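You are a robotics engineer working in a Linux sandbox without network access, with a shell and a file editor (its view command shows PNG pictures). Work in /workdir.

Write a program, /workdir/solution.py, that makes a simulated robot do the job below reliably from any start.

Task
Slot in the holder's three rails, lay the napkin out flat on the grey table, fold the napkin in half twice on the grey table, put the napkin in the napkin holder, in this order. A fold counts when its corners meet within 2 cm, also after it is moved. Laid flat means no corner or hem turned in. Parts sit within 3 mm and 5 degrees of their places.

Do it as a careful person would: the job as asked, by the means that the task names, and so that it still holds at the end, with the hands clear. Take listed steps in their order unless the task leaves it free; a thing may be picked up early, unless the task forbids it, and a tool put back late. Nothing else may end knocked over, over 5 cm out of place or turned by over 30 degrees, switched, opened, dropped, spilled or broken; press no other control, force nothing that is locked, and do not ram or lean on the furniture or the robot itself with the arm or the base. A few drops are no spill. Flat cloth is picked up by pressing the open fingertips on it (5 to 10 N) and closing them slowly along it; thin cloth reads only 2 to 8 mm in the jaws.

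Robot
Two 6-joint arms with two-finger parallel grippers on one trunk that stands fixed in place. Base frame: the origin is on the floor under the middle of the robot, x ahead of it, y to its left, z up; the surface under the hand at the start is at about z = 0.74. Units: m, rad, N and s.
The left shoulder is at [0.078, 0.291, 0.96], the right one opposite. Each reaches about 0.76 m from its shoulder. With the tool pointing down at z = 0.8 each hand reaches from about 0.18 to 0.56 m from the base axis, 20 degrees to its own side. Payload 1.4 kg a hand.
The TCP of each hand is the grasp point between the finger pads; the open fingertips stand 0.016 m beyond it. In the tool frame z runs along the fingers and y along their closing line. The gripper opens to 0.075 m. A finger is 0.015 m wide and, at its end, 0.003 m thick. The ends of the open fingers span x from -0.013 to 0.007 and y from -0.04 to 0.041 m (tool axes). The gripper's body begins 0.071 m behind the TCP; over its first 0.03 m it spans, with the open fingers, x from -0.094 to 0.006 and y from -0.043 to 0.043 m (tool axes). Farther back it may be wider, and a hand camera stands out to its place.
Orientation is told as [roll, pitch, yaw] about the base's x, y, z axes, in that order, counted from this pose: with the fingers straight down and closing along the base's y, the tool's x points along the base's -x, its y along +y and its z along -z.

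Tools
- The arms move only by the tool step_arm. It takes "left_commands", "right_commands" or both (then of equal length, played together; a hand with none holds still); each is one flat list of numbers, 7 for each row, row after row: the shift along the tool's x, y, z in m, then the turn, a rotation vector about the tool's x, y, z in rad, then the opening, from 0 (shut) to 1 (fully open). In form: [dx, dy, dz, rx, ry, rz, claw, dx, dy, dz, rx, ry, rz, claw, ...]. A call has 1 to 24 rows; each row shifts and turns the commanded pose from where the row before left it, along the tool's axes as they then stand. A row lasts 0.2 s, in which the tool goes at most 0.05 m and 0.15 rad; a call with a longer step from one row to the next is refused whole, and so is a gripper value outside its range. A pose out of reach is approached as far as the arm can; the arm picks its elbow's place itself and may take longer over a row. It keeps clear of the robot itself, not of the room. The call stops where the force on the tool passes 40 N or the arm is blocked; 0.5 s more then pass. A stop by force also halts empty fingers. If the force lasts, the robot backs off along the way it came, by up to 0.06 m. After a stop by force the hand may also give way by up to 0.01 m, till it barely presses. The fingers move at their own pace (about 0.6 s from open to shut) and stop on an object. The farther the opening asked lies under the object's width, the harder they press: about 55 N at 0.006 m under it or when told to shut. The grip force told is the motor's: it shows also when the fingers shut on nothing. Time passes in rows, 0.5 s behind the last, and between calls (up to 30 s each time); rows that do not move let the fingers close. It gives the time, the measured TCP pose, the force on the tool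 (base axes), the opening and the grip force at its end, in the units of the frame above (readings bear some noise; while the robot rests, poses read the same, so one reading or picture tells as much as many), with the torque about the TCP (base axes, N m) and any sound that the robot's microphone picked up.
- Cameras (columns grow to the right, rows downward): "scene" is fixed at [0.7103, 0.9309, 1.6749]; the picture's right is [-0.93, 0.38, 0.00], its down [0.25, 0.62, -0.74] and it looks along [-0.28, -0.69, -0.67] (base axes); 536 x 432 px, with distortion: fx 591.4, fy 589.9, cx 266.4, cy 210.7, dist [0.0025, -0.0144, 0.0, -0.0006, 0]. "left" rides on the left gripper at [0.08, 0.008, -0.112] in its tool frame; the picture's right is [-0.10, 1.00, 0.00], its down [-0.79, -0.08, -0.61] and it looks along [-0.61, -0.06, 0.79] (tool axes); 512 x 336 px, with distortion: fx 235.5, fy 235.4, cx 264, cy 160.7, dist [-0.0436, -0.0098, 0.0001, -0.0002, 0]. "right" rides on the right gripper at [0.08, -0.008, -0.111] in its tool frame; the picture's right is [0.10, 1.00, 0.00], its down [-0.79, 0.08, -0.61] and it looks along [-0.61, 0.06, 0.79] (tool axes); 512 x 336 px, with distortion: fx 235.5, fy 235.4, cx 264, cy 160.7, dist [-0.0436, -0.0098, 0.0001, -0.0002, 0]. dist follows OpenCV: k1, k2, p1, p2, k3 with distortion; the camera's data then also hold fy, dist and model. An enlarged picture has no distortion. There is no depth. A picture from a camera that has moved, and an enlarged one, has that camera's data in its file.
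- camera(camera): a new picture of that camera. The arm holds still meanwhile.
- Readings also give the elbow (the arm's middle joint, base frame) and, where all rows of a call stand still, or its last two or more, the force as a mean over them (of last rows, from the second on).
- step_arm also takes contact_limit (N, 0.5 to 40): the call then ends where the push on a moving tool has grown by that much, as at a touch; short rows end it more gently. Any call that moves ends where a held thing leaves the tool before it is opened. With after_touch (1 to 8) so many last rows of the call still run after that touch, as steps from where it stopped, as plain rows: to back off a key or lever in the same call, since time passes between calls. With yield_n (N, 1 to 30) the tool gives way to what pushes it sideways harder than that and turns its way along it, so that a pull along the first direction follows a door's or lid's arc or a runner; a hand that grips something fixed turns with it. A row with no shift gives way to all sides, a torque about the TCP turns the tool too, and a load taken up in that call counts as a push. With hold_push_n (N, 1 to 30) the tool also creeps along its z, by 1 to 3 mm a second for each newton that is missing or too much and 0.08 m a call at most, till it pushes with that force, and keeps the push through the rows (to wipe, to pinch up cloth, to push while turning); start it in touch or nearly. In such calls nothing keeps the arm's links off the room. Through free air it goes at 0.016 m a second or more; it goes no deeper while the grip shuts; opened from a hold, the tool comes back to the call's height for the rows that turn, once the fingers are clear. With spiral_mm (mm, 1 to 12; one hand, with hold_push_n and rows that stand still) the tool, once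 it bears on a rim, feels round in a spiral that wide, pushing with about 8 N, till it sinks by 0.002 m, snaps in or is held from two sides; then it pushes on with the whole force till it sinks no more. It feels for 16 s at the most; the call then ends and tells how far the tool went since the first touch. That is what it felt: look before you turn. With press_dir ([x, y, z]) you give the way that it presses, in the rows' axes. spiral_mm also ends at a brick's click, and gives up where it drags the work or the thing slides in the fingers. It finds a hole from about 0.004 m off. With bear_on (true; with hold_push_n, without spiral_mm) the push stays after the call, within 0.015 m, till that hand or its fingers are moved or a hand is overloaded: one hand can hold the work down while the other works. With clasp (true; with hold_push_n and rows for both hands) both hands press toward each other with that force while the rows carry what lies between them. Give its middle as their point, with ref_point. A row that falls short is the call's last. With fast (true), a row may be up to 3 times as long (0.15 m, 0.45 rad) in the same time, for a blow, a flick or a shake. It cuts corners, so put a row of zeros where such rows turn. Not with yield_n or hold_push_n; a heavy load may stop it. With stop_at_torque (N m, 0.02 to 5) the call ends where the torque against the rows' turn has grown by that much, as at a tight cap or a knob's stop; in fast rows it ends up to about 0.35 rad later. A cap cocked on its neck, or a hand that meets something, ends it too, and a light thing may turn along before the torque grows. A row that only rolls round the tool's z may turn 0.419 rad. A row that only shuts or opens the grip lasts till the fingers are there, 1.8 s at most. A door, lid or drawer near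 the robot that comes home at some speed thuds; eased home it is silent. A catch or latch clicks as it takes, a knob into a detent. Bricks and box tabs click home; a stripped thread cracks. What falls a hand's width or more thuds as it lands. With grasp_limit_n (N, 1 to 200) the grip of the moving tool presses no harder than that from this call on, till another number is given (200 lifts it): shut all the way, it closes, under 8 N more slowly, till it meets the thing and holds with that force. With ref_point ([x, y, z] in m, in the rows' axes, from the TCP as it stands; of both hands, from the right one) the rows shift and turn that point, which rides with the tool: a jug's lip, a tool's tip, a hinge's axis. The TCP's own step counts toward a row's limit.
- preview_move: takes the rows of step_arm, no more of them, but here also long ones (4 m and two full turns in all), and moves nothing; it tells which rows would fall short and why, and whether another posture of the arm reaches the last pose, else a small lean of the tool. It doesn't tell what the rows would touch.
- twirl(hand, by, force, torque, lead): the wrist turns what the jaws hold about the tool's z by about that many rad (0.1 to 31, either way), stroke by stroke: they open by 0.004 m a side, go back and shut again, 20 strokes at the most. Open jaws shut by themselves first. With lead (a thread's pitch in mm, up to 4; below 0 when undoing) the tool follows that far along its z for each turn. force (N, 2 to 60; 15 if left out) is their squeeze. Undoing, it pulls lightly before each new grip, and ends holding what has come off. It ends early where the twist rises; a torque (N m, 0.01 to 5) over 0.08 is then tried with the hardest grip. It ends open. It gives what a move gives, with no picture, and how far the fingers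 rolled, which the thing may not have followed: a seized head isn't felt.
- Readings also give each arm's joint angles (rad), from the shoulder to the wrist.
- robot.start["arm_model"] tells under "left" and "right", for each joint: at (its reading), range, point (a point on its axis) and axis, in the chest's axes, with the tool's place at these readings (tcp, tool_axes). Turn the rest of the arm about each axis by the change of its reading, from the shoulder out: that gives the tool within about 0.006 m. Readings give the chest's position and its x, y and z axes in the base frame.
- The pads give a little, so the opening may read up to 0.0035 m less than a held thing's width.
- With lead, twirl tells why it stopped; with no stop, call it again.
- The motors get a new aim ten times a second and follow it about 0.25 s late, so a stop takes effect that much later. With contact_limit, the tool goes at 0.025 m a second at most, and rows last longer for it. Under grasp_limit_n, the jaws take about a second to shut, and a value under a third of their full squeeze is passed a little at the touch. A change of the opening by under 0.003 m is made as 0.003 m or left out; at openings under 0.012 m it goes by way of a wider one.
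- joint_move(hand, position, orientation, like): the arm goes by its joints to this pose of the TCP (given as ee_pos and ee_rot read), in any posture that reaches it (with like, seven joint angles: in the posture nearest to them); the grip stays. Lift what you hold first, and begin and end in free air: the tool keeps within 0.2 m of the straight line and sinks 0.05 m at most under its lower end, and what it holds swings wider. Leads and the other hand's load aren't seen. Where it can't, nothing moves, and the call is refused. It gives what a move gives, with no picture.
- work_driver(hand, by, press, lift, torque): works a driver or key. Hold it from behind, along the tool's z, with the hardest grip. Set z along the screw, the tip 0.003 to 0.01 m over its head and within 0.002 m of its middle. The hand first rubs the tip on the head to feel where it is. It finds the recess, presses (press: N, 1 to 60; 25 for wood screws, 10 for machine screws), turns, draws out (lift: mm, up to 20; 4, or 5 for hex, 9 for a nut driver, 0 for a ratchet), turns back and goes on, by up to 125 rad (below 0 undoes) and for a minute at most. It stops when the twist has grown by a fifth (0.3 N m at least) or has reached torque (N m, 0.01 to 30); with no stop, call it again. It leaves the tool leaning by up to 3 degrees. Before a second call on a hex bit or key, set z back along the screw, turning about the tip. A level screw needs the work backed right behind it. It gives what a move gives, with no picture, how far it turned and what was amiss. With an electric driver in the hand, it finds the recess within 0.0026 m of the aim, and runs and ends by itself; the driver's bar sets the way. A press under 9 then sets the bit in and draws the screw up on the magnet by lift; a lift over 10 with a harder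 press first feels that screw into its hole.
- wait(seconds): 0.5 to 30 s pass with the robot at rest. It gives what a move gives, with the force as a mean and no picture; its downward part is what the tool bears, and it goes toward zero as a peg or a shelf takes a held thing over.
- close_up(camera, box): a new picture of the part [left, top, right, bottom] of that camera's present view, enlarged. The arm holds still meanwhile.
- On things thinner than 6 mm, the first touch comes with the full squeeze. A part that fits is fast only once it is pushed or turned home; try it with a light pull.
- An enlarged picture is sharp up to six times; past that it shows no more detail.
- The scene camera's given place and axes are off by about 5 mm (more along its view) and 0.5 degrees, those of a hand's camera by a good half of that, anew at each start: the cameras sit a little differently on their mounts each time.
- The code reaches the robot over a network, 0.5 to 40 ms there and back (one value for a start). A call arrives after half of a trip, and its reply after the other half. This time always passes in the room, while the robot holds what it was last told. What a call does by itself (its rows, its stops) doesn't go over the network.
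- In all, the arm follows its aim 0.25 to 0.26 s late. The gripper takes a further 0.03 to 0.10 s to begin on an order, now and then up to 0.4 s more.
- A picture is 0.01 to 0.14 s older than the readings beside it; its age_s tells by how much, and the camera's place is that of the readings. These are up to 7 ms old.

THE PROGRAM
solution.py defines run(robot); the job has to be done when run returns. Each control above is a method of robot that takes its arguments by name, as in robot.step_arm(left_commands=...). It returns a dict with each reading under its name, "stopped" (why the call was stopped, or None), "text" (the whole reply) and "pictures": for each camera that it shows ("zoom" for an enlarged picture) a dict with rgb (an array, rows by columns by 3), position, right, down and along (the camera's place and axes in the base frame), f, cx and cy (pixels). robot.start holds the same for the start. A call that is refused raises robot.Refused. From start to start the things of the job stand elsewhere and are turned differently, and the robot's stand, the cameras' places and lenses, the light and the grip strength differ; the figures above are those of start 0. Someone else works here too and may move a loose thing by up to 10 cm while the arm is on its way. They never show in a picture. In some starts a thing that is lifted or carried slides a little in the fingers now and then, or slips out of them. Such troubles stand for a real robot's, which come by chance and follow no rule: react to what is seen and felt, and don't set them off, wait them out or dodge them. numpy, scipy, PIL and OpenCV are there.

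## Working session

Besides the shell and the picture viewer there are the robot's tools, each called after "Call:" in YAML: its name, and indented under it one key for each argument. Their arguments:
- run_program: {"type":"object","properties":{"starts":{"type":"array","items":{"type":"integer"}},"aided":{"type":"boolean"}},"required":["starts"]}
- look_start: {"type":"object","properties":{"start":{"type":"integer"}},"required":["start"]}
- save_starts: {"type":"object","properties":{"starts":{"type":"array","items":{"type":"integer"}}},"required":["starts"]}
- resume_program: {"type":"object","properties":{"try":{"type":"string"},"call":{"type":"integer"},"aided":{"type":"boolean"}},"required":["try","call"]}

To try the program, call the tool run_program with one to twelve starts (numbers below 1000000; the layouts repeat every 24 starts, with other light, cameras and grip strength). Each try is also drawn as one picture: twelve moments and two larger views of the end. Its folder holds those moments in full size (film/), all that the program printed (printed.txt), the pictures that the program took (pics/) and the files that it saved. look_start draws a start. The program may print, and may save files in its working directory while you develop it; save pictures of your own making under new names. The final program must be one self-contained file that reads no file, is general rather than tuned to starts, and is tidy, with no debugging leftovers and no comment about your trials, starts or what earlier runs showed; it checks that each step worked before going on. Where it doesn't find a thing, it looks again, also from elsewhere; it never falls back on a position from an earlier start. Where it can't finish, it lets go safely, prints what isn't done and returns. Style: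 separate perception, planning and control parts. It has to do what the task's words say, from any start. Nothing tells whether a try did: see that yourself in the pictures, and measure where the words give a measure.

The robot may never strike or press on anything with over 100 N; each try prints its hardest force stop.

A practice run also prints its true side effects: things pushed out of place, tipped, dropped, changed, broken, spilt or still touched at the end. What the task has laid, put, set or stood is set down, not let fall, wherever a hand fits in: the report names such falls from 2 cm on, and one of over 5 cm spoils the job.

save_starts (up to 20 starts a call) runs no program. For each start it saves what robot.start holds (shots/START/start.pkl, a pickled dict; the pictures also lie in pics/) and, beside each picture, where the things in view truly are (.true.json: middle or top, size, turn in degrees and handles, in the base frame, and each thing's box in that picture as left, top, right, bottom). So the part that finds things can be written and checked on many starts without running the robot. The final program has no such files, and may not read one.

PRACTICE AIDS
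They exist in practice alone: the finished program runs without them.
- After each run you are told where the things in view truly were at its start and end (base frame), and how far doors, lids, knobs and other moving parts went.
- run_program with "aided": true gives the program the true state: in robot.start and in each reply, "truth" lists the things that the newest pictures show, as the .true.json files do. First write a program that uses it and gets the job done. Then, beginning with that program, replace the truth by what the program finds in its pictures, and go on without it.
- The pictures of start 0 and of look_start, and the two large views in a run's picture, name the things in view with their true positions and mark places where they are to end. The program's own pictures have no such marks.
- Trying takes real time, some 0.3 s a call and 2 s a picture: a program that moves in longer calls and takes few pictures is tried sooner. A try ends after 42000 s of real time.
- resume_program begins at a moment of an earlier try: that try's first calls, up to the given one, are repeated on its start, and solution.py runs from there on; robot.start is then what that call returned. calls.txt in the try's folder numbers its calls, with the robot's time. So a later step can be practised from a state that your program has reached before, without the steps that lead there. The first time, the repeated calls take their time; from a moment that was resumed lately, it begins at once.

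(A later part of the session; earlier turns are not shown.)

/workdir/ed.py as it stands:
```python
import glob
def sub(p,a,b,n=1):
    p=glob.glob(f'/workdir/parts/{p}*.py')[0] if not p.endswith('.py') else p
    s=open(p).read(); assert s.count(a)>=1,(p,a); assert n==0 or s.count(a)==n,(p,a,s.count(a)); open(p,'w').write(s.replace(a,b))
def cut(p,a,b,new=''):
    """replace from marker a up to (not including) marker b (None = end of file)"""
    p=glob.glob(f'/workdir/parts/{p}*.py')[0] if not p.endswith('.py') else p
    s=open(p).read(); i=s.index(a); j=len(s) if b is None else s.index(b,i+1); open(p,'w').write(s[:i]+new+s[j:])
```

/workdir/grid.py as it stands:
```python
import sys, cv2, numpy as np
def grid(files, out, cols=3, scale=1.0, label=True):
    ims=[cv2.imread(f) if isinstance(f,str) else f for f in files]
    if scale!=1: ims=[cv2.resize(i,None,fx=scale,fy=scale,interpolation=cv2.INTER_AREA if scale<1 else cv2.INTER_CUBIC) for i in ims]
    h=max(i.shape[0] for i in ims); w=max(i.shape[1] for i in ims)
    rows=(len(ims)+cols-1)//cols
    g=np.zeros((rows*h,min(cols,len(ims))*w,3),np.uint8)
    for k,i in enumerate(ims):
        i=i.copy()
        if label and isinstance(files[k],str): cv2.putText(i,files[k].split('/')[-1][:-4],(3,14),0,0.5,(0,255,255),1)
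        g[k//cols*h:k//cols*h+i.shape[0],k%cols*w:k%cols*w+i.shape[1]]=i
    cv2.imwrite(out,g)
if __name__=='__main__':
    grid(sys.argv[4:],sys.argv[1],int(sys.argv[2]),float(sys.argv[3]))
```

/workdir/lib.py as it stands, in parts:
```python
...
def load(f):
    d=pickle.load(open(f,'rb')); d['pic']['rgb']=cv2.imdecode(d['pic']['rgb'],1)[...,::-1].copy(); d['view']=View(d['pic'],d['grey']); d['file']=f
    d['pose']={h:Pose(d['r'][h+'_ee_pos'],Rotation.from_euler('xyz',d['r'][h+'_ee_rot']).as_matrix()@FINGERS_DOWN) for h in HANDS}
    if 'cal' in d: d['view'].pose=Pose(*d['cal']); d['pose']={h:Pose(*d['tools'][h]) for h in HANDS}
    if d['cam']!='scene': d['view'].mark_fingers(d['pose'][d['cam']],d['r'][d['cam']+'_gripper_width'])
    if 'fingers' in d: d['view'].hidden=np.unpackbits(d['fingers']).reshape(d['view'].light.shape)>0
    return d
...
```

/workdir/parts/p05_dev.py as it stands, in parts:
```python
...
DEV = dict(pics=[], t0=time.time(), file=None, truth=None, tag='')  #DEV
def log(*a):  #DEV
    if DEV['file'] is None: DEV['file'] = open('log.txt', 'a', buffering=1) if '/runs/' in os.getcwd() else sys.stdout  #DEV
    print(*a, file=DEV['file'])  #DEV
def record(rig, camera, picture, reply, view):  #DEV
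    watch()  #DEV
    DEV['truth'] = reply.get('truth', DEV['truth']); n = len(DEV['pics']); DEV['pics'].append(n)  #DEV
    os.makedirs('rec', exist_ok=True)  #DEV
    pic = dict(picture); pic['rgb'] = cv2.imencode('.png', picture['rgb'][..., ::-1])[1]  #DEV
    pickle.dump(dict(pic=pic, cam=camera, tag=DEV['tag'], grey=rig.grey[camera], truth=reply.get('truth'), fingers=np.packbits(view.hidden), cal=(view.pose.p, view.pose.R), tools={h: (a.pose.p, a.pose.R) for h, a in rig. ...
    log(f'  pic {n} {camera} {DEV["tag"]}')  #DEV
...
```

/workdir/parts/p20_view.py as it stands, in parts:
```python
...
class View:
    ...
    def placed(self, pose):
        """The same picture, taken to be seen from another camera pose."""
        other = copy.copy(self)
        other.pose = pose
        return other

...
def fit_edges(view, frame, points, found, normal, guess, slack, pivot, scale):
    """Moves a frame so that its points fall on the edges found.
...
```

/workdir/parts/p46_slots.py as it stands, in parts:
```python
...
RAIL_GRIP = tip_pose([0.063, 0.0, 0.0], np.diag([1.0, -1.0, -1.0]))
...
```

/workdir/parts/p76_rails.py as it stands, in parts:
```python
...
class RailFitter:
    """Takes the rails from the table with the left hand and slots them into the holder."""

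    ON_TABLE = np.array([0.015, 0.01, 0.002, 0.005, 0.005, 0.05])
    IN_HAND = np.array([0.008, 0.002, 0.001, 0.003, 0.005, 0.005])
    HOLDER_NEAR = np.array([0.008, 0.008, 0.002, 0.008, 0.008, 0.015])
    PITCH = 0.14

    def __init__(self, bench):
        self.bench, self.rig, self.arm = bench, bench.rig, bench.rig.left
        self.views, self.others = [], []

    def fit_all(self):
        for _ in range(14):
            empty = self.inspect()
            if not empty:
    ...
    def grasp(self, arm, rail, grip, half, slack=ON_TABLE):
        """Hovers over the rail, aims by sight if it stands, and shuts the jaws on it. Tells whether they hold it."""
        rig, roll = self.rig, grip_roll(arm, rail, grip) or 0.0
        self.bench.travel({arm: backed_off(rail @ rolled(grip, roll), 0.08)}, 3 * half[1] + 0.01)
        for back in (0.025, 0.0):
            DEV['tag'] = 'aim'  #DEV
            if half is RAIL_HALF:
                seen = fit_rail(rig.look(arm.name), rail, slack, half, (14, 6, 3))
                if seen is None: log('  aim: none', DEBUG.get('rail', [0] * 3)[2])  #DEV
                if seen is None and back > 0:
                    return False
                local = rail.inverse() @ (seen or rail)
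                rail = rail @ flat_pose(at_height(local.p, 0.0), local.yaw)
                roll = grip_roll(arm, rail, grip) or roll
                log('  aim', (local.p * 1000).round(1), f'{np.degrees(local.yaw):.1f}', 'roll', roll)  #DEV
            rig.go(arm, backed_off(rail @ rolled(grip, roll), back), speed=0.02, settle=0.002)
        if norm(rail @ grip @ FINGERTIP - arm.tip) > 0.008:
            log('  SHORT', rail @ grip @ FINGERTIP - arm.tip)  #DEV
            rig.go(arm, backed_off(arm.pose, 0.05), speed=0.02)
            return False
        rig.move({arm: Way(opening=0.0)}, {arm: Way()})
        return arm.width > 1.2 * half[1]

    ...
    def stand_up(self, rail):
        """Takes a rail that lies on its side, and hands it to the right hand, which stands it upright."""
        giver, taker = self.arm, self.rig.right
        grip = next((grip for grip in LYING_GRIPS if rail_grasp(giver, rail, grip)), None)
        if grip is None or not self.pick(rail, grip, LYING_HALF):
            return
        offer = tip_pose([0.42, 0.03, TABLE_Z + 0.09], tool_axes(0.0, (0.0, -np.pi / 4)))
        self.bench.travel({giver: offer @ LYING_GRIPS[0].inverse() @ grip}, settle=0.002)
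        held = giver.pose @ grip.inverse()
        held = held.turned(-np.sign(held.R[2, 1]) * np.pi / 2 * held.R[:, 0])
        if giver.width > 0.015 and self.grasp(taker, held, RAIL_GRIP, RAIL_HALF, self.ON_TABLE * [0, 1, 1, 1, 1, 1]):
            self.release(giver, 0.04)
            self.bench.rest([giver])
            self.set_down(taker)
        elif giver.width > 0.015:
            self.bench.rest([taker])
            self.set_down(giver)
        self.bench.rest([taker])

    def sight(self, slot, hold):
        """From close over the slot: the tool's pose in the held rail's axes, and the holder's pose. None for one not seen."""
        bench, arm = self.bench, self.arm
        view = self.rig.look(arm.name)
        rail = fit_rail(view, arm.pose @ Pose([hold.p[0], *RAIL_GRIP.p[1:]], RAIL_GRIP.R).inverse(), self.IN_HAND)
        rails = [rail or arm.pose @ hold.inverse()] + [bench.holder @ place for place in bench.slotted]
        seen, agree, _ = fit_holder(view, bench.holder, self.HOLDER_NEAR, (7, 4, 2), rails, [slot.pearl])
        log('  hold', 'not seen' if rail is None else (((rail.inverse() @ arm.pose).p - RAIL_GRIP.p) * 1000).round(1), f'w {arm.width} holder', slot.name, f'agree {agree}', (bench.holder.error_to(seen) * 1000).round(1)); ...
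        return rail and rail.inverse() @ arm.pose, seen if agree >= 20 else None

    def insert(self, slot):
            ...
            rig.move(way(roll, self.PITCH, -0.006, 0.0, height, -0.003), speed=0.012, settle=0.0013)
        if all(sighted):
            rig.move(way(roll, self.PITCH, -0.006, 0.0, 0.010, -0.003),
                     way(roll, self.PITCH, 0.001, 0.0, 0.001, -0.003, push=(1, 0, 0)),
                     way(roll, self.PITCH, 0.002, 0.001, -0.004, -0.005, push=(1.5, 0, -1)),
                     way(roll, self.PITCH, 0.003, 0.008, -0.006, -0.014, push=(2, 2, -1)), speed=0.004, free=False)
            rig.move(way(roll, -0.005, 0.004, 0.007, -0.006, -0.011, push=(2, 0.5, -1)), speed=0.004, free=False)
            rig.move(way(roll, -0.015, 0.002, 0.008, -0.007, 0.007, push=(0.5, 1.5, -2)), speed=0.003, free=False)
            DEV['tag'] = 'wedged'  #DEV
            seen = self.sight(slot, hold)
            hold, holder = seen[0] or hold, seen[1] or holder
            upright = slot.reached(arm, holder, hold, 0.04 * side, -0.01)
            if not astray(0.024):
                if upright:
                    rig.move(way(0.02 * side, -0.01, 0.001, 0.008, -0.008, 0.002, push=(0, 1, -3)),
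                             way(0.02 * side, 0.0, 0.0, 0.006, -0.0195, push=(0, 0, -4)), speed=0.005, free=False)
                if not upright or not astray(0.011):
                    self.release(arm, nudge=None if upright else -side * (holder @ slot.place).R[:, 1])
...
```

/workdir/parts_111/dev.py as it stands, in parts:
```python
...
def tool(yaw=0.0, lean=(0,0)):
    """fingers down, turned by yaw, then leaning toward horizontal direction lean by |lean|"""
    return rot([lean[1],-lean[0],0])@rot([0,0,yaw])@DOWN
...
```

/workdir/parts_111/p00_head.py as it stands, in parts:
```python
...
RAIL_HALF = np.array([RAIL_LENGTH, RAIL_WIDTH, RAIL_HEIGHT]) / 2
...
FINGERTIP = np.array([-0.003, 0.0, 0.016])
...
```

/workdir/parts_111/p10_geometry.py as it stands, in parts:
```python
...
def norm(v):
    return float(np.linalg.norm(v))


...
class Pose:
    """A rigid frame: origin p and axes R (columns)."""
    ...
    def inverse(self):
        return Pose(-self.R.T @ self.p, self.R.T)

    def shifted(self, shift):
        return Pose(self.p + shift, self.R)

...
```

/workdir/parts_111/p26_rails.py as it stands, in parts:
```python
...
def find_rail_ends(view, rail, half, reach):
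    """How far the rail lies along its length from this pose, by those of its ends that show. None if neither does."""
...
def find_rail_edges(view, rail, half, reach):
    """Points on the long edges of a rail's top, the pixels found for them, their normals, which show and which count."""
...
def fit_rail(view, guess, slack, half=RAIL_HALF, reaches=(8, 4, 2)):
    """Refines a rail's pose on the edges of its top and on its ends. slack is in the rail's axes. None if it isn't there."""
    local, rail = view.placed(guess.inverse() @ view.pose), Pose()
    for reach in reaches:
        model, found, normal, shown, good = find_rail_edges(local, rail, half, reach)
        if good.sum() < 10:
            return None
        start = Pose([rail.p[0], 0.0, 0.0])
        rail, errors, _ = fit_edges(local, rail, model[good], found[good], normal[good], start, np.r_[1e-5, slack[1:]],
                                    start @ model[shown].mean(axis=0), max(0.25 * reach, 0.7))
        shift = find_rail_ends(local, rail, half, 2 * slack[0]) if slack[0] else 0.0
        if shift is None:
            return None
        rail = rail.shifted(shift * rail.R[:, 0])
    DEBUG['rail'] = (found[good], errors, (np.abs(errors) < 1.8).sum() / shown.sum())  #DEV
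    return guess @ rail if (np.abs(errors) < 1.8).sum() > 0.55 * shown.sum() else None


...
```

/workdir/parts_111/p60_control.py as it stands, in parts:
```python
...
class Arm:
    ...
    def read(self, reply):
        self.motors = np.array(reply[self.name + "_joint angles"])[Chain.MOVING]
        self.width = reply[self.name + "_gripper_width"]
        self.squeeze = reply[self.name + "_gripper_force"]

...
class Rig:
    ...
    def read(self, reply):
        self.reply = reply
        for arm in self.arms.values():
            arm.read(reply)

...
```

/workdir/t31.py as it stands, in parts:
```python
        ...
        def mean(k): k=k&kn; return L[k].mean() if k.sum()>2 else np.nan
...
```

```bash
cd /workdir && grep -v "^    t=\|cal chi\|  holder left\|RESYNC" runs/112_start159/log.txt | cut -c1-200 | sed -n '40,100p'
```

```text
  pic 22 left inspect
  pic 23 left inspect
INSPECT [[nan, nan], [nan, nan], [nan, nan]] [[nan, nan], [nan, nan], [nan, nan]] seated 0 TRUE [[-246, 58, 12, 0], [-203, -10, 12, 0], [-162, -151, 12, 0]]
  pic 24 left rails
RAILS [([0.337, 0.151], -82), ([0.289, 0.214], -92), ([0.382, 0.01], -178)] strays 0
  pic 25 left examine
  EXAMINE [0.382 0.01 ] [([0.376, 0.006], 0, 0.85, '')]
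  pic 26 left aim
  aim [ 0.   0.6 -1.8] -0.0 roll 0.0
  pic 27 left aim
  aim [ 2.1 -0.9 -1.1] 0.2 roll 0.0
    TEXT stopped in row 5 (left hand): the held thing left the tool; the commanded pose is now the measured one
  LOST 0.0
  pic 28 left inspect
  pic 29 left inspect
INSPECT [[nan, nan], [nan, nan], [nan, nan]] [[nan, nan], [nan, nan], [nan, nan]] seated 0 TRUE [[-246, 58, 12, 0], [-203, -10, 12, 0], [-177, -134, 6, 90]]
  pic 30 left rails
RAILS [([0.337, 0.151], -86), ([0.288, 0.213], -88)] strays 0
LYING [([0.371, 0.027], -6, 0.75), ([0.391, 0.139], -87, 0.68), ([0.368, 0.013], -6, 0.64), ([0.254, -0.181], -90, 0.59), ([0.216, -0.185], -90, 0.58), ([0.341, 0.03], -7, 0.58), ([0.249, 0.201], -112
  pic 31 left examine
  EXAMINE [0.371 0.027] [([0.36, 0.018], -6, 0.78, 'lying')]
  SHORT [ 0.0033 -0.0008 -0.0094]
  pic 32 left inspect
  pic 33 left inspect
INSPECT [[nan, nan], [nan, nan], [nan, nan]] [[nan, nan], [nan, nan], [nan, nan]] seated 0 TRUE [[-246, 58, 12, 0], [-203, -10, 12, 0], [-177, -134, 6, 90]]
  pic 34 left rails
RAILS [([0.332, 0.15], -84), ([0.287, 0.215], -90)] strays 0
LYING [([0.37, 0.027], -6, 0.74), ([0.39, 0.139], -87, 0.71), ([0.367, 0.017], -2, 0.64), ([0.342, 0.032], -4, 0.59), ([0.253, -0.185], -90, 0.59), ([0.213, -0.185], -90, 0.58), ([0.439, 0.089], -176,
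  pic 35 left examine
  EXAMINE [0.37  0.027] [([0.36, 0.021], -4, 0.78, 'lying')]
  SHORT [ 0.004  -0.0017 -0.0069]
  pic 36 left inspect
  pic 37 left inspect
INSPECT [[nan, nan], [nan, nan], [nan, nan]] [[nan, nan], [nan, nan], [nan, nan]] seated 0 TRUE [[-246, 58, 12, 0], [-203, -10, 12, 0], [-177, -134, 6, 90]]
  pic 38 left rails
RAILS [([0.335, 0.152], -86), ([0.287, 0.214], -88)] strays 0
LYING [([0.367, 0.024], -6, 0.73), ([0.389, 0.141], -88, 0.69), ([0.367, 0.018], -7, 0.64), ([0.251, -0.179], -92, 0.59), ([0.215, -0.184], -90, 0.59), ([0.342, 0.031], -4, 0.59), ([0.441, 0.088], -17
  pic 39 left examine
  EXAMINE [0.367 0.024] [([0.361, 0.021], -4, 0.79, 'lying')]
  SHORT [ 0.0038 -0.002  -0.0088]
  pic 40 left inspect
  pic 41 left inspect
INSPECT [[nan, nan], [nan, nan], [nan, nan]] [[nan, nan], [nan, nan], [nan, nan]] seated 0 TRUE [[-246, 58, 12, 0], [-203, -10, 12, 0], [-177, -134, 6, 90]]
  pic 42 left rails
RAILS [([0.333, 0.153], -82), ([0.287, 0.214], -88)] strays 0
LYING [([0.368, 0.025], -7, 0.76), ([0.389, 0.141], -88, 0.71), ([0.367, 0.016], -6, 0.64), ([0.34, 0.031], -4, 0.59), ([0.215, -0.184], -90, 0.58), ([0.25, 0.209], -111, 0.57), ([0.253, -0.184], -90,
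  pic 43 left examine
  EXAMINE [0.368 0.025] [([0.359, 0.019], -6, 0.79, 'lying')]
  SHORT [ 0.0038 -0.0021 -0.0068]
  pic 44 left inspect
  pic 45 left inspect
INSPECT [[nan, nan], [nan, nan], [nan, nan]] [[nan, nan], [nan, nan], [nan, nan]] seated 0 TRUE [[-246, 58, 12, 0], [-203, -10, 12, 0], [-177, -134, 6, 90]]
  pic 46 left rails
RAILS [([0.335, 0.152], -86), ([0.287, 0.214], -88)] strays 0
LYING [([0.367, 0.029], -3, 0.73), ([0.391, 0.141], -88, 0.67), ([0.366, 0.016], -6, 0.64), ([0.214, -0.184], -90, 0.59), ([0.34, 0.031], -6, 0.58), ([0.252, -0.184], -90, 0.58), ([0.246, 0.195], -114
  pic 47 left examine
  EXAMINE [0.367 0.029] [([0.359, 0.021], -4, 0.79, 'lying')]
  SHORT [ 0.0023 -0.0014 -0.0085]
  pic 48 left inspect
  pic 49 left inspect
INSPECT [[nan, nan], [nan, nan], [nan, nan]] [[nan, nan], [nan, nan], [nan, nan]] seated 0 TRUE [[-246, 58, 12, 0], [-203, -10, 12, 0], [-177, -134, 6, 90]]
```

```bash
cd /workdir && python pv.py 2 112_start159:20,21 && cat pv.py | head -30 && cat lib.py
```

```text
from lib import *
ims=[]
for a in sys.argv[2:]:
    run,ns=a.split(':')
    for n in ns.split(','):
        d=pickle.load(open(glob.glob(f'runs/{run}*/rec/{int(n):03d}.pkl')[0],'rb')); im=cv2.imdecode(d['pic']['rgb'],1)
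        im=cv2.resize(im,(512,336),interpolation=cv2.INTER_CUBIC); text(im,f'{run} {n} {d["cam"]} {d["tag"]}'); ims.append(im)
grid(ims,'view/a.png',int(sys.argv[1]))
import glob,pickle,json,sys,time,os
src=''.join(open(f).read() for f in sorted(glob.glob('/workdir/parts/p[0-9]*.py')))
exec(compile(src,'all_parts','exec'))
from grid import grid
np.set_printoptions(precision=4, suppress=True, linewidth=170)
def big(v,s=1): return cv2.resize(v.rgb[...,::-1].copy(),None,fx=s,fy=s,interpolation=cv2.INTER_CUBIC)
def dots(im,P,col,s=1,r=1):
    for p in np.reshape(P,(-1,2)): cv2.circle(im,tuple((((p+.5)*s-.5)*16).astype(int)),int(r*16),col,-1,cv2.LINE_AA,4)
def text(im,t,y=14): cv2.putText(im,t,(3,y),0,0.5,(0,0,0),3); cv2.putText(im,t,(3,y),0,0.5,(0,255,255),1)
def load(f):
    d=pickle.load(open(f,'rb')); d['pic']['rgb']=cv2.imdecode(d['pic']['rgb'],1)[...,::-1].copy(); d['view']=View(d['pic'],d['grey']); d['file']=f
    d['pose']={h:Pose(d['r'][h+'_ee_pos'],Rotation.from_euler('xyz',d['r'][h+'_ee_rot']).as_matrix()@FINGERS_DOWN) for h in HANDS}
    if 'cal' in d: d['view'].pose=Pose(*d['cal']); d['pose']={h:Pose(*d['tools'][h]) for h in HANDS}
    if d['cam']!='scene': d['view'].mark_fingers(d['pose'][d['cam']],d['r'][d['cam']+'_gripper_width'])
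    if 'fingers' in d: d['view'].hidden=np.unpackbits(d['fingers']).reshape(d['view'].light.shape)>0
    return d
def recs(run): return [load(f) for f in sorted(glob.glob(f'/workdir/runs/{run}/rec/*.pkl'))]
def shot(k):
    return pickle.load(open(f'/workdir/shots/{k}/start.pkl','rb')), json.load(open(f'/workdir/shots/{k}/pics/000_scene.true.json'))['things']
```

View /workdir/view/a.png

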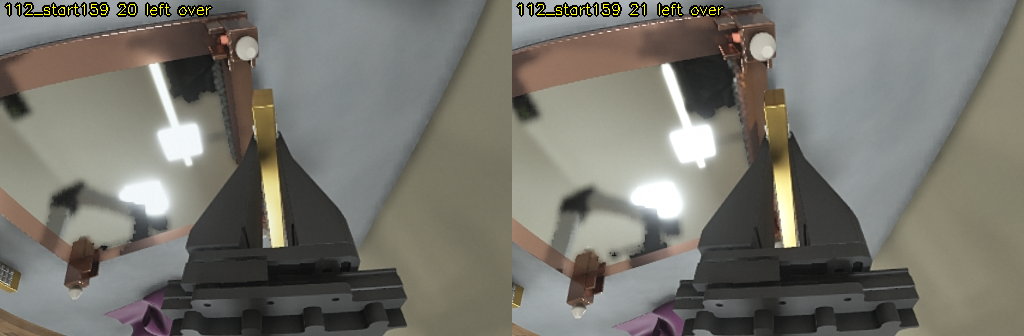

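```bash
cd /workdir && cat > t1.py <<'E'
from lib import *
for f in ['runs/112_start159/rec/020.pkl','runs/112_start159/rec/021.pkl']:
    d=load(f); v=d['view']; tool=d['pose']['left']
    guess=tool@RAIL_GRIP.inverse()
    local=v.placed(guess.inverse()@v.pose); rail=Pose()
    slack=RailFitter.IN_HAND
    for reach in (8,4,2):
        model, found, normal, shown, good = find_rail_edges(local, rail, RAIL_HALF, reach)
        start = Pose([rail.p[0], 0.0, 0.0])
        rail, errors, _ = fit_edges(local, rail, model[good], found[good], normal[good], start, np.r_[1e-5, slack[1:]], start @ model[shown].mean(axis=0), max(0.25 * reach, 0.7))
        print(reach, shown.sum(), good.sum(), (np.abs(errors)<1.8).sum(), rail.p, find_rail_ends(local, rail, RAIL_HALF, 2*slack[0]), find_rail_ends(local, rail, RAIL_HALF, 0.03))
    print(fit_rail(v,guess,slack))
E
python t1.py; grep -h "hold not seen" runs/1[01]*/log.txt | wc -l;  grep -h "  hold " runs/1[01]*/log.txt | wc -l; grep -c "hold not seen" runs/1[01]*/log.txt | grep -v ":0"
```

```text
8 14 14 11 [-0.     -0.0002  0.    ] -0.00879999999999996 -0.008699999999999881
4 14 14 11 [-0.     -0.0003  0.0001] -0.00879999999999996 -0.008699999999999881
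2 14 14 12 [-0.     -0.0003  0.0001] -0.00879999999999996 -0.008699999999999881
None
8 14 14 11 [-0.     -0.0002  0.    ] -0.008499999999999959 -0.008699999999999881
4 14 14 10 [-0.     -0.0002  0.0001] -0.008499999999999959 -0.00839999999999988
2 14 14 11 [-0.     -0.0003  0.    ] -0.008499999999999959 -0.008699999999999881
None
43
293
runs/104_start126/log.txt:1
runs/104_start127/log.txt:1
runs/104_start130/log.txt:1
runs/104_start133/log.txt:2
runs/104_start135/log.txt:1
runs/104_start136/log.txt:2
runs/104_start140/log.txt:3
runs/104_start143/log.txt:1
runs/111_start144/log.txt:1
runs/111_start146/log.txt:3
runs/111_start148/log.txt:2
runs/111_start149/log.txt:1
runs/111_start150/log.txt:1
runs/111_start151/log.txt:1
runs/111_start152/log.txt:2
runs/111_start153/log.txt:2
runs/111_start155/log.txt:1
runs/112_start154/log.txt:2
runs/112_start156/log.txt:1
runs/112_start157/log.txt:1
runs/112_start159/log.txt:2
runs/112_start160/log.txt:1
runs/112_start161/log.txt:1
runs/112_start162/log.txt:2
runs/112_start163/log.txt:1
runs/112_start164/log.txt:2
runs/112_start165/log.txt:3
runs/112_start166/log.txt:1
```

```bash
cd /workdir && cat > t1.py <<'E'
from lib import *
import re
ims=[]
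for lg in sorted(glob.glob('runs/1[01]*/log.txt')):
    L=open(lg).read().split('\n')
    for i,l in enumerate(L):
        if 'hold not seen' in l:
            n=int(L[i-1].split()[1]); f=lg.replace('log.txt',f'rec/{n:03d}.pkl')
            d=load(f); v=d['view']; tool=d['pose']['left']
            guess=tool@RAIL_GRIP.inverse()
            local=v.placed(guess.inverse()@v.pose); rail=Pose()
            slack=RailFitter.IN_HAND; out=[]
            for reach in (8,4,2):
                model, found, normal, shown, good = find_rail_edges(local, rail, RAIL_HALF, reach)
                start = Pose([rail.p[0], 0.0, 0.0])
                if good.sum()<3: out.append((shown.sum(),good.sum())); break
                rail, errors, _ = fit_edges(local, rail, model[good], found[good], normal[good], start, np.r_[1e-5, slack[1:]], start @ model[shown].mean(axis=0), max(0.25 * reach, 0.7))
                s=find_rail_ends(local, rail, RAIL_HALF, 2*slack[0])
                out.append((int(shown.sum()), int(good.sum()), int((np.abs(errors)<1.8).sum()), s and round(float(s)*1000)))
                if s is None: break
                rail=rail.shifted(s*rail.R[:,0])
            print(lg[5:18],n,d['tag'],l.split()[4],l.split()[6],out)
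E
python t1.py
```

```text
104_start126/ 37 wedged 0.0109 left [(14, 14, 14, -9), (8, 8, 8, 0), (8, 8, 8, 0)]
104_start127/ 22 wedged 0.011 far [(14, 14, 11, -8), (8, 8, 8, 0), (8, 8, 8, 0)]
104_start130/ 22 wedged 0.011 far [(14, 14, 12, -9), (7, 7, 7, 9), (13, 13, 12, -9)]
104_start133/ 22 wedged 0.0111 far [(14, 14, 14, -8), (8, 8, 8, 0), (8, 8, 8, 0)]
104_start133/ 31 wedged 0.0111 left [(14, 14, 14, -7), (8, 8, 8, 0), (8, 8, 8, 0)]
104_start135/ 46 wedged 0.011 right [(14, 14, 11, -11), (6, 6, 6, 0), (6, 6, 6, 0)]
104_start136/ 31 wedged 0.0109 left [(14, 14, 14, -8), (8, 8, 8, 0), (8, 8, 8, 0)]
104_start136/ 46 wedged 0.0109 right [(14, 14, 12, -9), (8, 8, 8, 10), (14, 14, 11, 0)]
104_start140/ 22 wedged 0.011 far [(14, 14, 12, -8), (8, 8, 8, 9), (14, 14, 13, -8)]
104_start140/ 31 wedged 0.011 left [(14, 14, 14, -8), (8, 8, 8, 0), (8, 8, 8, 0)]
104_start140/ 40 wedged 0.011 right [(14, 14, 13, -8), (8, 8, 8, 0), (8, 8, 8, 0)]
104_start143/ 31 wedged 0.0109 left [(14, 14, 14, -9), (8, 8, 8, 0), (8, 8, 8, 0)]
111_start144/ 22 wedged 0.011 far [(14, 14, 12, -9), (8, 8, 8, 9), (14, 14, 12, -9)]
111_start146/ 22 wedged 0.0109 far [(14, 14, 12, -9), (8, 8, 8, 0), (8, 8, 8, 0)]
111_start146/ 31 wedged 0.0109 left [(14, 14, 14, -9), (7, 7, 7, 0), (7, 7, 7, 0)]
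111_start146/ 40 wedged 0.0109 right [(14, 14, 14, -8), (8, 8, 8, 0), (8, 8, 8, 0)]
111_start148/ 22 wedged 0.0111 far [(14, 14, 12, -8), (8, 8, 8, 0), (8, 8, 8, 9)]
111_start148/ 31 wedged 0.0111 left [(14, 14, 14, -8), (8, 8, 8, 0), (8, 8, 8, 0)]
111_start149/ 22 wedged 0.011 far [(14, 14, 12, -10), (6, 6, 6, 0), (6, 6, 6, 0)]
111_start150/ 40 wedged 0.0111 right [(14, 14, 11, -10), (7, 7, 7, 0), (6, 6, 6, 0)]
111_start151/ 22 wedged 0.011 far [(14, 14, 12, -9), (8, 8, 8, 0), (8, 8, 8, 0)]
111_start152/ 31 wedged 0.0111 left [(14, 14, 13, -9), (6, 6, 6, 0), (6, 6, 6, 0)]
111_start152/ 40 wedged 0.0111 right [(14, 14, 11, -11), (6, 6, 6, 0), (6, 6, 6, 0)]
111_start153/ 22 wedged 0.0109 far [(14, 14, 12, -7), (8, 8, 8, 0), (9, 9, 9, 0)]
111_start153/ 40 wedged 0.0109 right [(14, 14, 13, -9), (8, 8, 8, 0), (8, 8, 8, 0)]
111_start155/ 22 wedged 0.0108 far [(14, 14, 12, -8), (8, 8, 8, 0), (8, 8, 8, 0)]
112_start154/ 22 wedged 0.0109 far [(14, 14, 11, -8), (8, 8, 8, 0), (8, 8, 8, 0)]
112_start154/ 40 wedged 0.0109 right [(14, 14, 14, -7), (9, 9, 9, 0), (9, 9, 9, 8)]
112_start156/ 40 wedged 0.0109 right [(14, 14, 13, -10), (7, 7, 7, 9), (14, 14, 14, 0)]
112_start157/ 37 wedged 0.011 left [(14, 14, 14, -9), (8, 8, 8, 0), (8, 8, 8, 0)]
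112_start159/ 20 over 0.0112 far [(14, 14, 11, -9), (8, 8, 5, 0), (8, 8, 6, 0)]
112_start159/ 21 over 0.0109 far [(14, 14, 11, -8), (8, 8, 5, 0), (8, 8, 6, 0)]
112_start160/ 31 wedged 0.0109 left [(14, 14, 13, -9), (8, 8, 8, 0), (8, 8, 8, 0)]
112_start161/ 43 wedged 0.011 left [(14, 14, 14, -9), (8, 8, 8, 9), (14, 14, 14, -9)]
112_start162/ 31 wedged 0.0112 left [(14, 14, 14, -8), (8, 8, 8, 9), (14, 14, 14, 0)]
112_start162/ 40 wedged 0.0112 right [(14, 14, 14, -7), (10, 10, 10, 0), (9, 9, 9, 0)]
112_start163/ 22 wedged 0.0112 far [(14, 14, 12, -8), (8, 8, 8, 0), (8, 8, 8, 0)]
112_start164/ 22 wedged 0.011 far [(14, 14, 13, -8), (8, 8, 8, 0), (8, 8, 8, 9)]
112_start164/ 40 wedged 0.011 right [(14, 14, 14, -7), (8, 8, 8, 0), (8, 8, 8, 0)]
112_start165/ 22 wedged 0.0111 far [(14, 14, 12, -11), (6, 6, 6, 0), (6, 6, 6, 0)]
112_start165/ 31 wedged 0.0111 left [(14, 14, 13, -11), (6, 6, 6, 0), (6, 6, 6, 0)]
112_start165/ 40 wedged 0.0111 right [(14, 14, 13, -8), (8, 8, 8, 0), (8, 8, 8, 0)]
112_start166/ 22 wedged 0.011 far [(14, 14, 11, -9), (8, 8, 8, 0), (8, 8, 8, 0)]
```

```bash
cd /workdir && cat > t2.py <<'E'
import glob,re,numpy as np
rows={}
for lg in sorted(glob.glob('runs/1[01]*/log.txt')):
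    L=open(lg).read().split('\n')
    for i,l in enumerate(L):
        if l.startswith('  hold ') and 'truth: rail' in L[i+1]:
            tag=L[i-1].split()[3]; slot=re.search(r'holder (\w+) agree',l).group(1)
            t,b=[np.array(x.split(),float) for x in re.search(r'rail \[(.*?)\].*believed \[(.*?)\]',L[i+1]).groups()]
            k,s=(1,1) if slot=='far' else (0,-1)
            h=None if 'not seen' in l else float(re.search(r'\[(.*?)\]',l).group(1).split()[0])
            rows.setdefault((tag,h is None),[]).append((h and round(h),round(s*(b-t)[k])))
for k,v in rows.items(): print(k,len(v),' '.join(f'{a}/{b}' for a,b in v))
E
python t2.py
```

```text
('over', False) 194 2/-1 1/0 2/-1 2/-1 0/1 -0.0/1 2/-1 1/0 1/-2 1/-1 3/0 3/1 -1/1 -1/0 1/-1 0/-1 1/-2 1/-2 1/0 1/0 1/-2 1/-2 -1/-3 -1/-3 1/0 1/1 -0.0/2 -0.0/2 -0.0/-1 0/-1 0/-1 -1/2 7/-1 6/-1 2/-3 2/-3 3/-2 3/-2 -0.0/0 -0.0/0 0/0 0/-1 0/-2 0/1 -1/0 -1/0 2/-3 2/-2 -1/0 -1/1 -0.0/-1 -0.0/0 0/0 -0.0/0 1/1 1/0 1/1 1/0 1/-2 1/-2 0/1 0/2 1/0 1/0 2/-1 2/-1 0/0 0/2 -2/1 -2/1 -1/0 -1/0 -0.0/0 0/1 0/1 0/2 0/0 1/0 0/0 -0.0/0 -1/1 -1/0 1/-1 1/-2 2/-1 2/-1 0/1 -0.0/1 0/-1 1/0 1/1 1/0 1/-1 1/1 0/0 0/1 -0.0/-2 -0.0/-2 0/0 -1/1 -3/1 -3/1 3/0 3/0 0/0 -0.0/0 -1/-1 -1/-1 0/0 0/-1 0/1 -1/2 1/-1 1/-1 3/-1 3/-1 -1/1 -1/2 1/0 1/-1 1/-1 1/-1 -1/-1 -2/0 -0.0/-1 -0.0/-2 1/1 1/0 -1/1 -1/0 4/0 3/0 0/-1 -0.0/0 2/-1 2/0 -1/1 -1/2 1/2 0/2 -0.0/2 -0.0/1 1/0 1/0 0/1 -0.0/2 1/0 1/-1 -2/4 -2/3 -1/0 -1/1 -1/1 -1/1 1/-1 1/-1 -2/2 -2/3 1/1 0/1 1/0 1/-1 0/0 0/0 -1/0 -1/0 -0.0/-1 0/-1 -1/1 -1/2 0/1 -1/1 1/0 2/-1 1/-1 1/0 -0.0/0 0/1 1/-1 1/-1 -1/1 -1/1 3/0 2/-1 2/-1 3/-2 0/-1 1/-1 0/1 0/1 1/-1 1/-2 1/0 1/2
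('wedged', False) 56 1/-1 10/-9 -1/2 1/0 3/0 -2/0 0/-1 1/1 -1/-2 1/1 -2/2 6/-1 1/-2 0/-1 -1/0 2/-1 -1/1 0/0 0/3 1/0 -1/0 -2/1 6/-8 -1/1 -2/1 0/-1 1/0 1/1 -1/1 -1/-1 7/-6 4/-6 -2/-1 -1/0 -1/1 -0.0/0 6/-9 -1/0 6/-7 3/1 1/0 -0.0/0 -1/1 -1/2 -3/4 -1/2 7/-8 5/-6 0/1 0/1 7/-8 1/-1 1/0 0/0 1/-1 0/2
('wedged', True) 41 None/0 None/-1 None/-1 None/0 None/-1 None/0 None/-1 None/2 None/0 None/-1 None/0 None/-2 None/0 None/2 None/0 None/-1 None/0 None/-2 None/0 None/0 None/-1 None/-1 None/-1 None/0 None/0 None/0 None/0 None/2 None/-1 None/0 None/-1 None/-2 None/-1 None/1 None/1 None/-1 None/1 None/-1 None/-2 None/0 None/0
('over', True) 2 None/8 None/8
```

```bash
cd /workdir && python - <<'E'
from ed import *
sub('p26',"if good.sum() < 10:","if good.sum() < 5:")
sub('p76',"if norm(rail @ grip @ FINGERTIP - arm.tip) > 0.008:","if norm((rail @ grip @ FINGERTIP - arm.tip) * [1, 1, 0.4]) > 0.008:")
sub('p76',"    def sight(self, slot, hold):","    def sight(self, slot, hold, slack=IN_HAND):")
sub('p76',"RAIL_GRIP.R).inverse(), self.IN_HAND)","RAIL_GRIP.R).inverse(), slack)")
sub('p76',"""            DEV['tag'] = 'wedged'  #DEV
            seen = self.sight(slot, hold)""","""            DEV['tag'] = 'wedged'  #DEV
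            seen = self.sight(slot, hold, self.IN_HAND * self.NOT_ALONG)""")
sub('p76',"self.ON_TABLE * [0, 1, 1, 1, 1, 1]","self.ON_TABLE * self.NOT_ALONG")
sub('p76',"    PITCH = 0.14\n","    NOT_ALONG = np.array([0, 1, 1, 1, 1, 1])\n    PITCH = 0.14\n")
E
cat q1.py q2.py; sed -n '/def stack_shot/,$p' parts/p05*; grep -n "def corners_true" -A12 parts/p05*; cat parts/p32* parts/p34*
```

```text
from lib import *
import re
def samples(globs,tags):
    for run in sum([sorted(glob.glob('runs/'+g)) for g in globs.split(',')],[]):
        for n,c,t in re.findall(r'  pic (\d+) (\w+) (\S+)',open(run+'/log.txt').read()):
            if t in tags and c!='scene':
                d=load(f'{run}/rec/{int(n):03d}.pkl'); T=[t for t in d['truth'] or [] if t['name']=='napkin']
                if T: yield run,n,t,d,np.array(T[0]['own_corners'])
if __name__=='__main__':
    ims=[]
    for run,n,t,d,c in samples(sys.argv[1],sys.argv[2].split(',')):
        gap=np.linalg.norm(c[:,None]-c[None],axis=-1).max()
        if gap>.045: continue
        im=big(d['view'],float(sys.argv[4])); text(im,f"{run.split('/')[-1].replace('_start',':')}:{n} {t[2]} gap {gap*1000:.0f}"); ims.append(im)
    grid(ims,'view/a.png',int(sys.argv[3])); print(len(ims))
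from q1 import *
ims=[]
for run,n,t,d,c in samples(sys.argv[1],sys.argv[2].split(',')):
    gap=np.linalg.norm(c[:,None]-c[None],axis=-1).max()
    if gap>.05: continue
    v=d['view']; g=np.log(cv2.GaussianBlur(v.rgb.astype(np.float32).sum(2),(0,0),1.0)+10); m=v.purple>.14
    w=cv2.GaussianBlur(m.astype(np.float32),(0,0),12)+1e-6; h=g-cv2.GaussianBlur(g*m,(0,0),12)/w
    im=cv2.cvtColor((np.clip(128+h*900,0,255)*m).astype(np.uint8),cv2.COLOR_GRAY2BGR)[60:,70:450]
    text(im,f"{run.split('/')[-1].replace('_start',':')}:{n} {t[2:]} gap {gap*1000:.0f}"); ims.append(im)
grid(ims[eval('slice(%s)'%sys.argv[4])],'view/a.png',int(sys.argv[3])); print(len(ims))
def stack_shot(b, point, middle, yaw, tag):  #DEV
    for name, at, height, slant in (('low', point, .17, 1.2), ('top', (point + middle) / 2, .3, .2)):  #DEV
        pose = view_pose(b.rig.left, at, yaw, height, slant)  #DEV
        if pose is not None: b.travel({b.rig.left: pose}, JAW_TRAVEL); DEV['tag'] = f'w-{tag}-{name}'; v = b.rig.look('left'); DEV['tag'] = f's-{tag}-{name}'; b.rig.zoom(point, .045, 'left', v); napkin_truth(DEV['tag']); DEV['tag'] = 'x'  #DEV
54:def corners_true(): t = truth('napkin') if DEV['truth'] else []; return np.array(t[0]['own_corners']) if t else None  #DEV
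55-def fold_truth(tag):  #DEV
56-    c = corners_true()  #DEV
57-    if c is not None: log(tag, 'xy gaps', np.sort(np.linalg.norm(c[:, None, :2] - c[None, :, :2], axis=-1)[np.triu_indices(4, 1)] * 1000).round())  #DEV
58-def peep(rig, tag, arms):  #DEV
59-    if DEV.get('peep') or not arms: DEV['tag'] = tag; [rig.look(c) for c in [a.name for a in arms] or ['scene']]  #DEV
60-def corner_ids(grips):  #DEV
61-    c = corners_true(); d = [np.linalg.norm((c - g.corner.point)[:, :2], axis=1) for g in grips] if c is not None else []  #DEV
62-    return ''.join(str(e.argmin()) if e.min() < .03 else 'abcd'[e.argmin()] if e.min() < .07 else '-' for e in d)  #DEV
63-def hold_hem(grips): return all(grip.at_corner and abs(wrap(tool_yaw(grip.pose) - heading(grip.hem), np.pi)) < 0.4 for grip in grips)  #DEV
64-def hem_shot(rig, frames, tag):  #DEV
65-    f = frames[rig.left]; zoom(rig, 'z-' + tag, f @ [.1, -.08, .03], .16); DEV['tag'] = tag  #DEV
66-    if corners_true() is not None: log('HEM', tag, rig.left.width, rig.right.width, (f.inverse() @ np.array([*corners_true(), rig.left.tip, rig.right.tip]) * 1000).round().astype(int).tolist())  #DEV


class Sheet:
    """The napkin lying as a rectangle: frame is its middle, half its half sizes.

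    Once it is measured, faults tells how far the cloth's outline strays from each point of the rim; nan where that didn't show."""

    RIM = np.array([point for s in np.linspace(-1, 1, 12, endpoint=False) for point in ((s, -1), (1, s), (-s, 1), (-1, -s))])
    CORNERS = np.abs(RIM).min(axis=1) == 1

    def __init__(self, frame, half):
        self.frame, self.half, self.faults = frame, np.array(half, float), None

    @classmethod
    def around(cls, napkin, half, yaw):
        """The rectangle of these half sizes, the longer one first, that covers the napkin best, turned as near to yaw as can be."""
        box = cv2.boxPoints(cv2.minAreaRect(napkin.points[:, :2].astype(np.float32)))
        longer = max(box[1] - box[0], box[2] - box[1], key=norm)
        period = np.pi / 2 if half[0] == half[1] else np.pi
        return cls(flat_pose(at_height(box.mean(axis=0), TABLE_Z), yaw + wrap(heading(longer) - yaw, period)), half)

    def at(self, u, v):
        """The point at these parts of the half sizes."""
        return self.frame @ [u * self.half[0], v * self.half[1], 0.0]

    @property
    def rim(self):
        return np.array([self.at(u, v) for u, v in self.RIM])

    def outline_in(self, sight):
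        local = self.frame.inverse() @ TABLE_CHART.points(TABLE_Z)
        points, seen = sight.outline((np.abs(local[..., :2]) < self.half + 0.02).all(axis=-1))
        return points[seen]

    def fitted(self, points, give=0.004):
        """The rectangle that fits outline points best. Its half sizes may give by about so much."""
        sheet = self
        for scale in (0.02, 0.01, 0.005, 0.003, 0.003):
            local = (sheet.frame.inverse() @ points)[:, :2]
            axis = (np.abs(local) - sheet.half).argmax(axis=1)
            normal = np.eye(2)[axis] * np.sign(local)
            errors = (local * normal).sum(axis=1) - sheet.half[axis]
            slopes = np.c_[normal, local[:, 0] * normal[:, 1] - local[:, 1] * normal[:, 0], np.abs(normal)]
            weights = 1 / (1 + (errors / scale) ** 2) / 0.01 ** 2
            firm = 1 / np.square([0.03, 0.03, 0.3, give, give])
            step = np.linalg.solve(slopes.T @ (weights[:, None] * slopes) + np.diag(firm),
                                   slopes.T @ (weights * errors) + firm * np.r_[0, 0, 0, self.half - sheet.half])
            sheet = Sheet(sheet.frame @ flat_pose([step[0], step[1], 0.0], step[2]), sheet.half + step[3:])
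        return sheet

    def measured(self, sight):
        """This sheet as a picture shows it, or None."""
        points = self.outline_in(sight)
        if len(points) < 150:
            return None
        sheet = self.fitted(points)
        shown = ndimage.map_coordinates(ndimage.binary_erosion(sight.known, iterations=6), TABLE_CHART.index(sheet.rim).T, order=0)
        gaps = np.linalg.norm(sheet.rim[:, None, :2] - points[None, :, :2], axis=-1).min(axis=1)
        sheet.faults = np.where(shown, gaps, np.nan)
        return sheet

    def has_size(self, half):
        return np.abs(self.half - half - 0.002).max() < (0.006 if (half == SPREAD).all() else 0.008)

    def ragged(self, half):
        """The points of the rim where a sheet of these half sizes lacks a corner or a piece of hem, or has cloth sticking out."""
        return self.rim[self.faults > (0.01 + 0.0025 * self.CORNERS if (half == SPREAD).all() else 0.018)]

    def is_neat(self, half):
        return self.has_size(half) and len(self.ragged(half)) == 0 and np.isnan(self.faults).mean() < 0.4


def measure_sheet(sight, half, yaw, keep_out):
    """The cloth in a picture as a rectangle of about these half sizes. None if there is none."""
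    napkin = Napkin([sight], keep_out)
    return Sheet.around(napkin, half, yaw).measured(sight) if napkin.found else None


def hems_beside(sight, frame):
    """How far the cloth reaches to either side along this frame's x. None if one of its ends does not show."""
    x, y, _ = np.moveaxis(frame.inverse() @ TABLE_CHART.points(sight.z), -1, 0)
    rim = x[sight.rim & (np.abs(y) < 0.012) & (np.abs(x) > 0.08) & (np.abs(x) < 0.21)]
    ends = [rim[rim < 0], rim[rim > 0]]
    return np.array([np.median(end) for end in ends]) if min(map(len, ends)) > 3 else None


def outer_corner(view, frame, side, height, reach):
    """Where in this frame the cloth's corner lies that points to -x and to this side along y. None if none shows within reach."""
    rows, columns = np.nonzero(ndimage.binary_opening(view.purple > 0.14, np.ones((3, 3))))
    pixels = np.c_[columns, rows]
    points = view.on_level(pixels, TABLE_Z + height)
    local = frame.inverse() @ points
    near = np.flatnonzero((np.abs(local[:, :2]) < reach + 0.04).all(axis=1) & ((points - view.pose.p) @ view.pose.R[:, 2] > 0))
    tip = near[np.argsort(local[near, 0] - 0.8 * side * local[near, 1])[:5]]
    if len(near) < 300 or not view.shows(pixels[tip], 3).all() or np.abs(local[tip, :2]).max() > reach:
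        return None
    return at_height(local[tip].mean(axis=0), 0.0)
```

```bash
cd /workdir && grep -v "^    t=\|cal chi\|  holder left\|RESYNC\|  pic " runs/112_start158/log.txt | cut -c1-200 | sed -n '8,60p'
```

```text
INSPECT [[nan, nan], [nan, nan], [nan, nan]] [[nan, nan], [nan, nan], [nan, nan]] seated 0 TRUE [[-243, 32, 12, 0], [-204, -1, 12, 0], [-161, 29, 12, 0]]
RAILS [([0.277, 0.311], -90), ([0.239, 0.335], -82), ([0.319, 0.337], -92)] strays 0
  EXAMINE [0.319 0.337] [([0.319, 0.333], -92, 0.87, '')]
  aim [-6.3 -2.9 -1.4] -1.3 roll 0.0
  aim [-1.2 -0.1 -3. ] 0.1 roll 0.0
    TEXT stopped in row 5 (left hand): the held thing left the tool; the commanded pose is now the measured one
  LOST 0.0
INSPECT [[nan, nan], [nan, nan], [nan, nan]] [[nan, nan], [nan, nan], [nan, nan]] seated 0 TRUE [[-243, 32, 12, 0], [-205, -1, 12, 0], [-166, 27, 6, 90]]
RAILS [([0.275, 0.308], -90), ([0.233, 0.335], -81)] strays 0
LYING [([0.314, 0.339], -99, 0.99), ([0.315, 0.337], -98, 0.96), ([0.196, 0.411], -87, 0.57), ([0.289, 0.348], -115, 0.56), ([0.699, 0.685], -87, 0.56), ([0.266, 0.452], -111, 0.56)]
  EXAMINE [0.314 0.339] [([0.309, 0.337], -98, 0.79, 'lying')]
  aim [ 0.   2.  -1.3] -0.1 roll 0.0
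  aim [ 0.  -0.3 -0.4] -0.1 roll 0.0
SET DOWN [0.32  0.045 0.752] -1.5707963267948966
INSPECT [[nan, nan], [nan, nan], [nan, nan]] [[nan, nan], [nan, nan], [nan, nan]] seated 0 TRUE [[-243, 32, 12, 0], [-206, -1, 12, 0], [-174, -252, 12, 180]]
RAILS [([0.275, 0.307], -88), ([0.232, 0.335], -81)] strays 0
LYING [([0.275, 0.303], -87, 0.73), ([0.194, 0.413], -84, 0.57), ([0.696, 0.685], -87, 0.56)]
  EXAMINE [0.275 0.303] [([0.273, 0.301], -88, 0.87, '')]
  aim [-7.2 -3.4 -1.1] 0.8 roll 0.0
  aim [-1.2  0.1 -2.3] -0.1 roll 0.0
  hold [-0.6  0.4  0.1] w 0.011 holder far agree 86 [  3.1  -3.7  -0.8 -11.1   0.2  -1.1]
    truth: rail [116.   3.  89.] yaw 92.0 tilt 13 [0.802, 0.856] believed [115.4   3.4  90.9] 91.5 holder [0.49  0.305] 0
  hold [-0.6  0.4  0.1] w 0.011 holder far agree 63 [ 1.6 -2.7  0.6 -7.8  1.4 -0.2]
    truth: rail [122.  -6.  69.] yaw 91.0 tilt 14 [0.781, 0.838] believed [122.   -5.2  70.5] 90.5 holder [0.49  0.305] 0
  hold [-1.2  0.3  0.1] w 0.011 holder far agree 64 [-1.  -1.9 -0.5 -6.4  3.  13.2]
    truth: rail [113.   0.  33.] yaw 90.0 tilt 12 [0.759, 0.787] believed [112.9   2.1  33.7] 89.5 holder [0.489 0.306] 1
  STATE far 0.024 [ 2.1  2.1 13.7] [-12.4  -0.2  -0.6] [11.7, 1.6, 0.6] 0.011
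INSPECT [[-1.0, -0.6], [nan, nan], [nan, nan]] [[-0.6, -1.0], [nan, nan], [nan, nan]] seated 1 TRUE [[-244, 35, 12, 0], [115, 0, 20, 0], [-177, -250, 12, 180]]
RAILS [([0.23, 0.336], -82)] strays 0
LYING [([0.695, 0.687], -87, 0.56), ([0.197, 0.414], -87, 0.56)]
  EXAMINE [0.695 0.687] []
  EXAMINE [0.197 0.414] []
  EXAMINE [0.23  0.336] [([0.229, 0.334], -82, 0.88, '')]
  ROUTE gap 0.030 [3] [['left'], ['left']]
  aim [-5.7  0.3 -1.7] -0.9 roll 0.0
  aim [-0.6  0.1 -2.2] -0.1 roll 0.0
    TEXT stopped in row 5 (left hand): the held thing left the tool; the commanded pose is now the measured one
  LOST 0.0
INSPECT [[-1.1, -0.6], [nan, nan], [nan, nan]] [[-1.2, -1.6], [nan, nan], [nan, nan]] seated 1 TRUE [[-220, 27, 6, 90], [115, 0, 20, 0], [-177, -250, 12, 180]]
RAILS [] strays 0
LYING [([0.255, 0.332], -78, 0.97), ([0.258, 0.328], -80, 0.96), ([0.695, 0.686], -87, 0.57), ([0.559, 0.32], -84, 0.55)]
  EXAMINE [0.255 0.332] [([0.256, 0.331], -80, 0.7, 'lying')]
  ROUTE gap 0.053 [3] [['left'], ['left']]
  aim [ 0.   2.5 -1.4] 0.3 roll 0.0
  aim [ 0.   0.8 -0.8] -0.1 roll 0.0
HALT there is no room to stand a rail on the table
```

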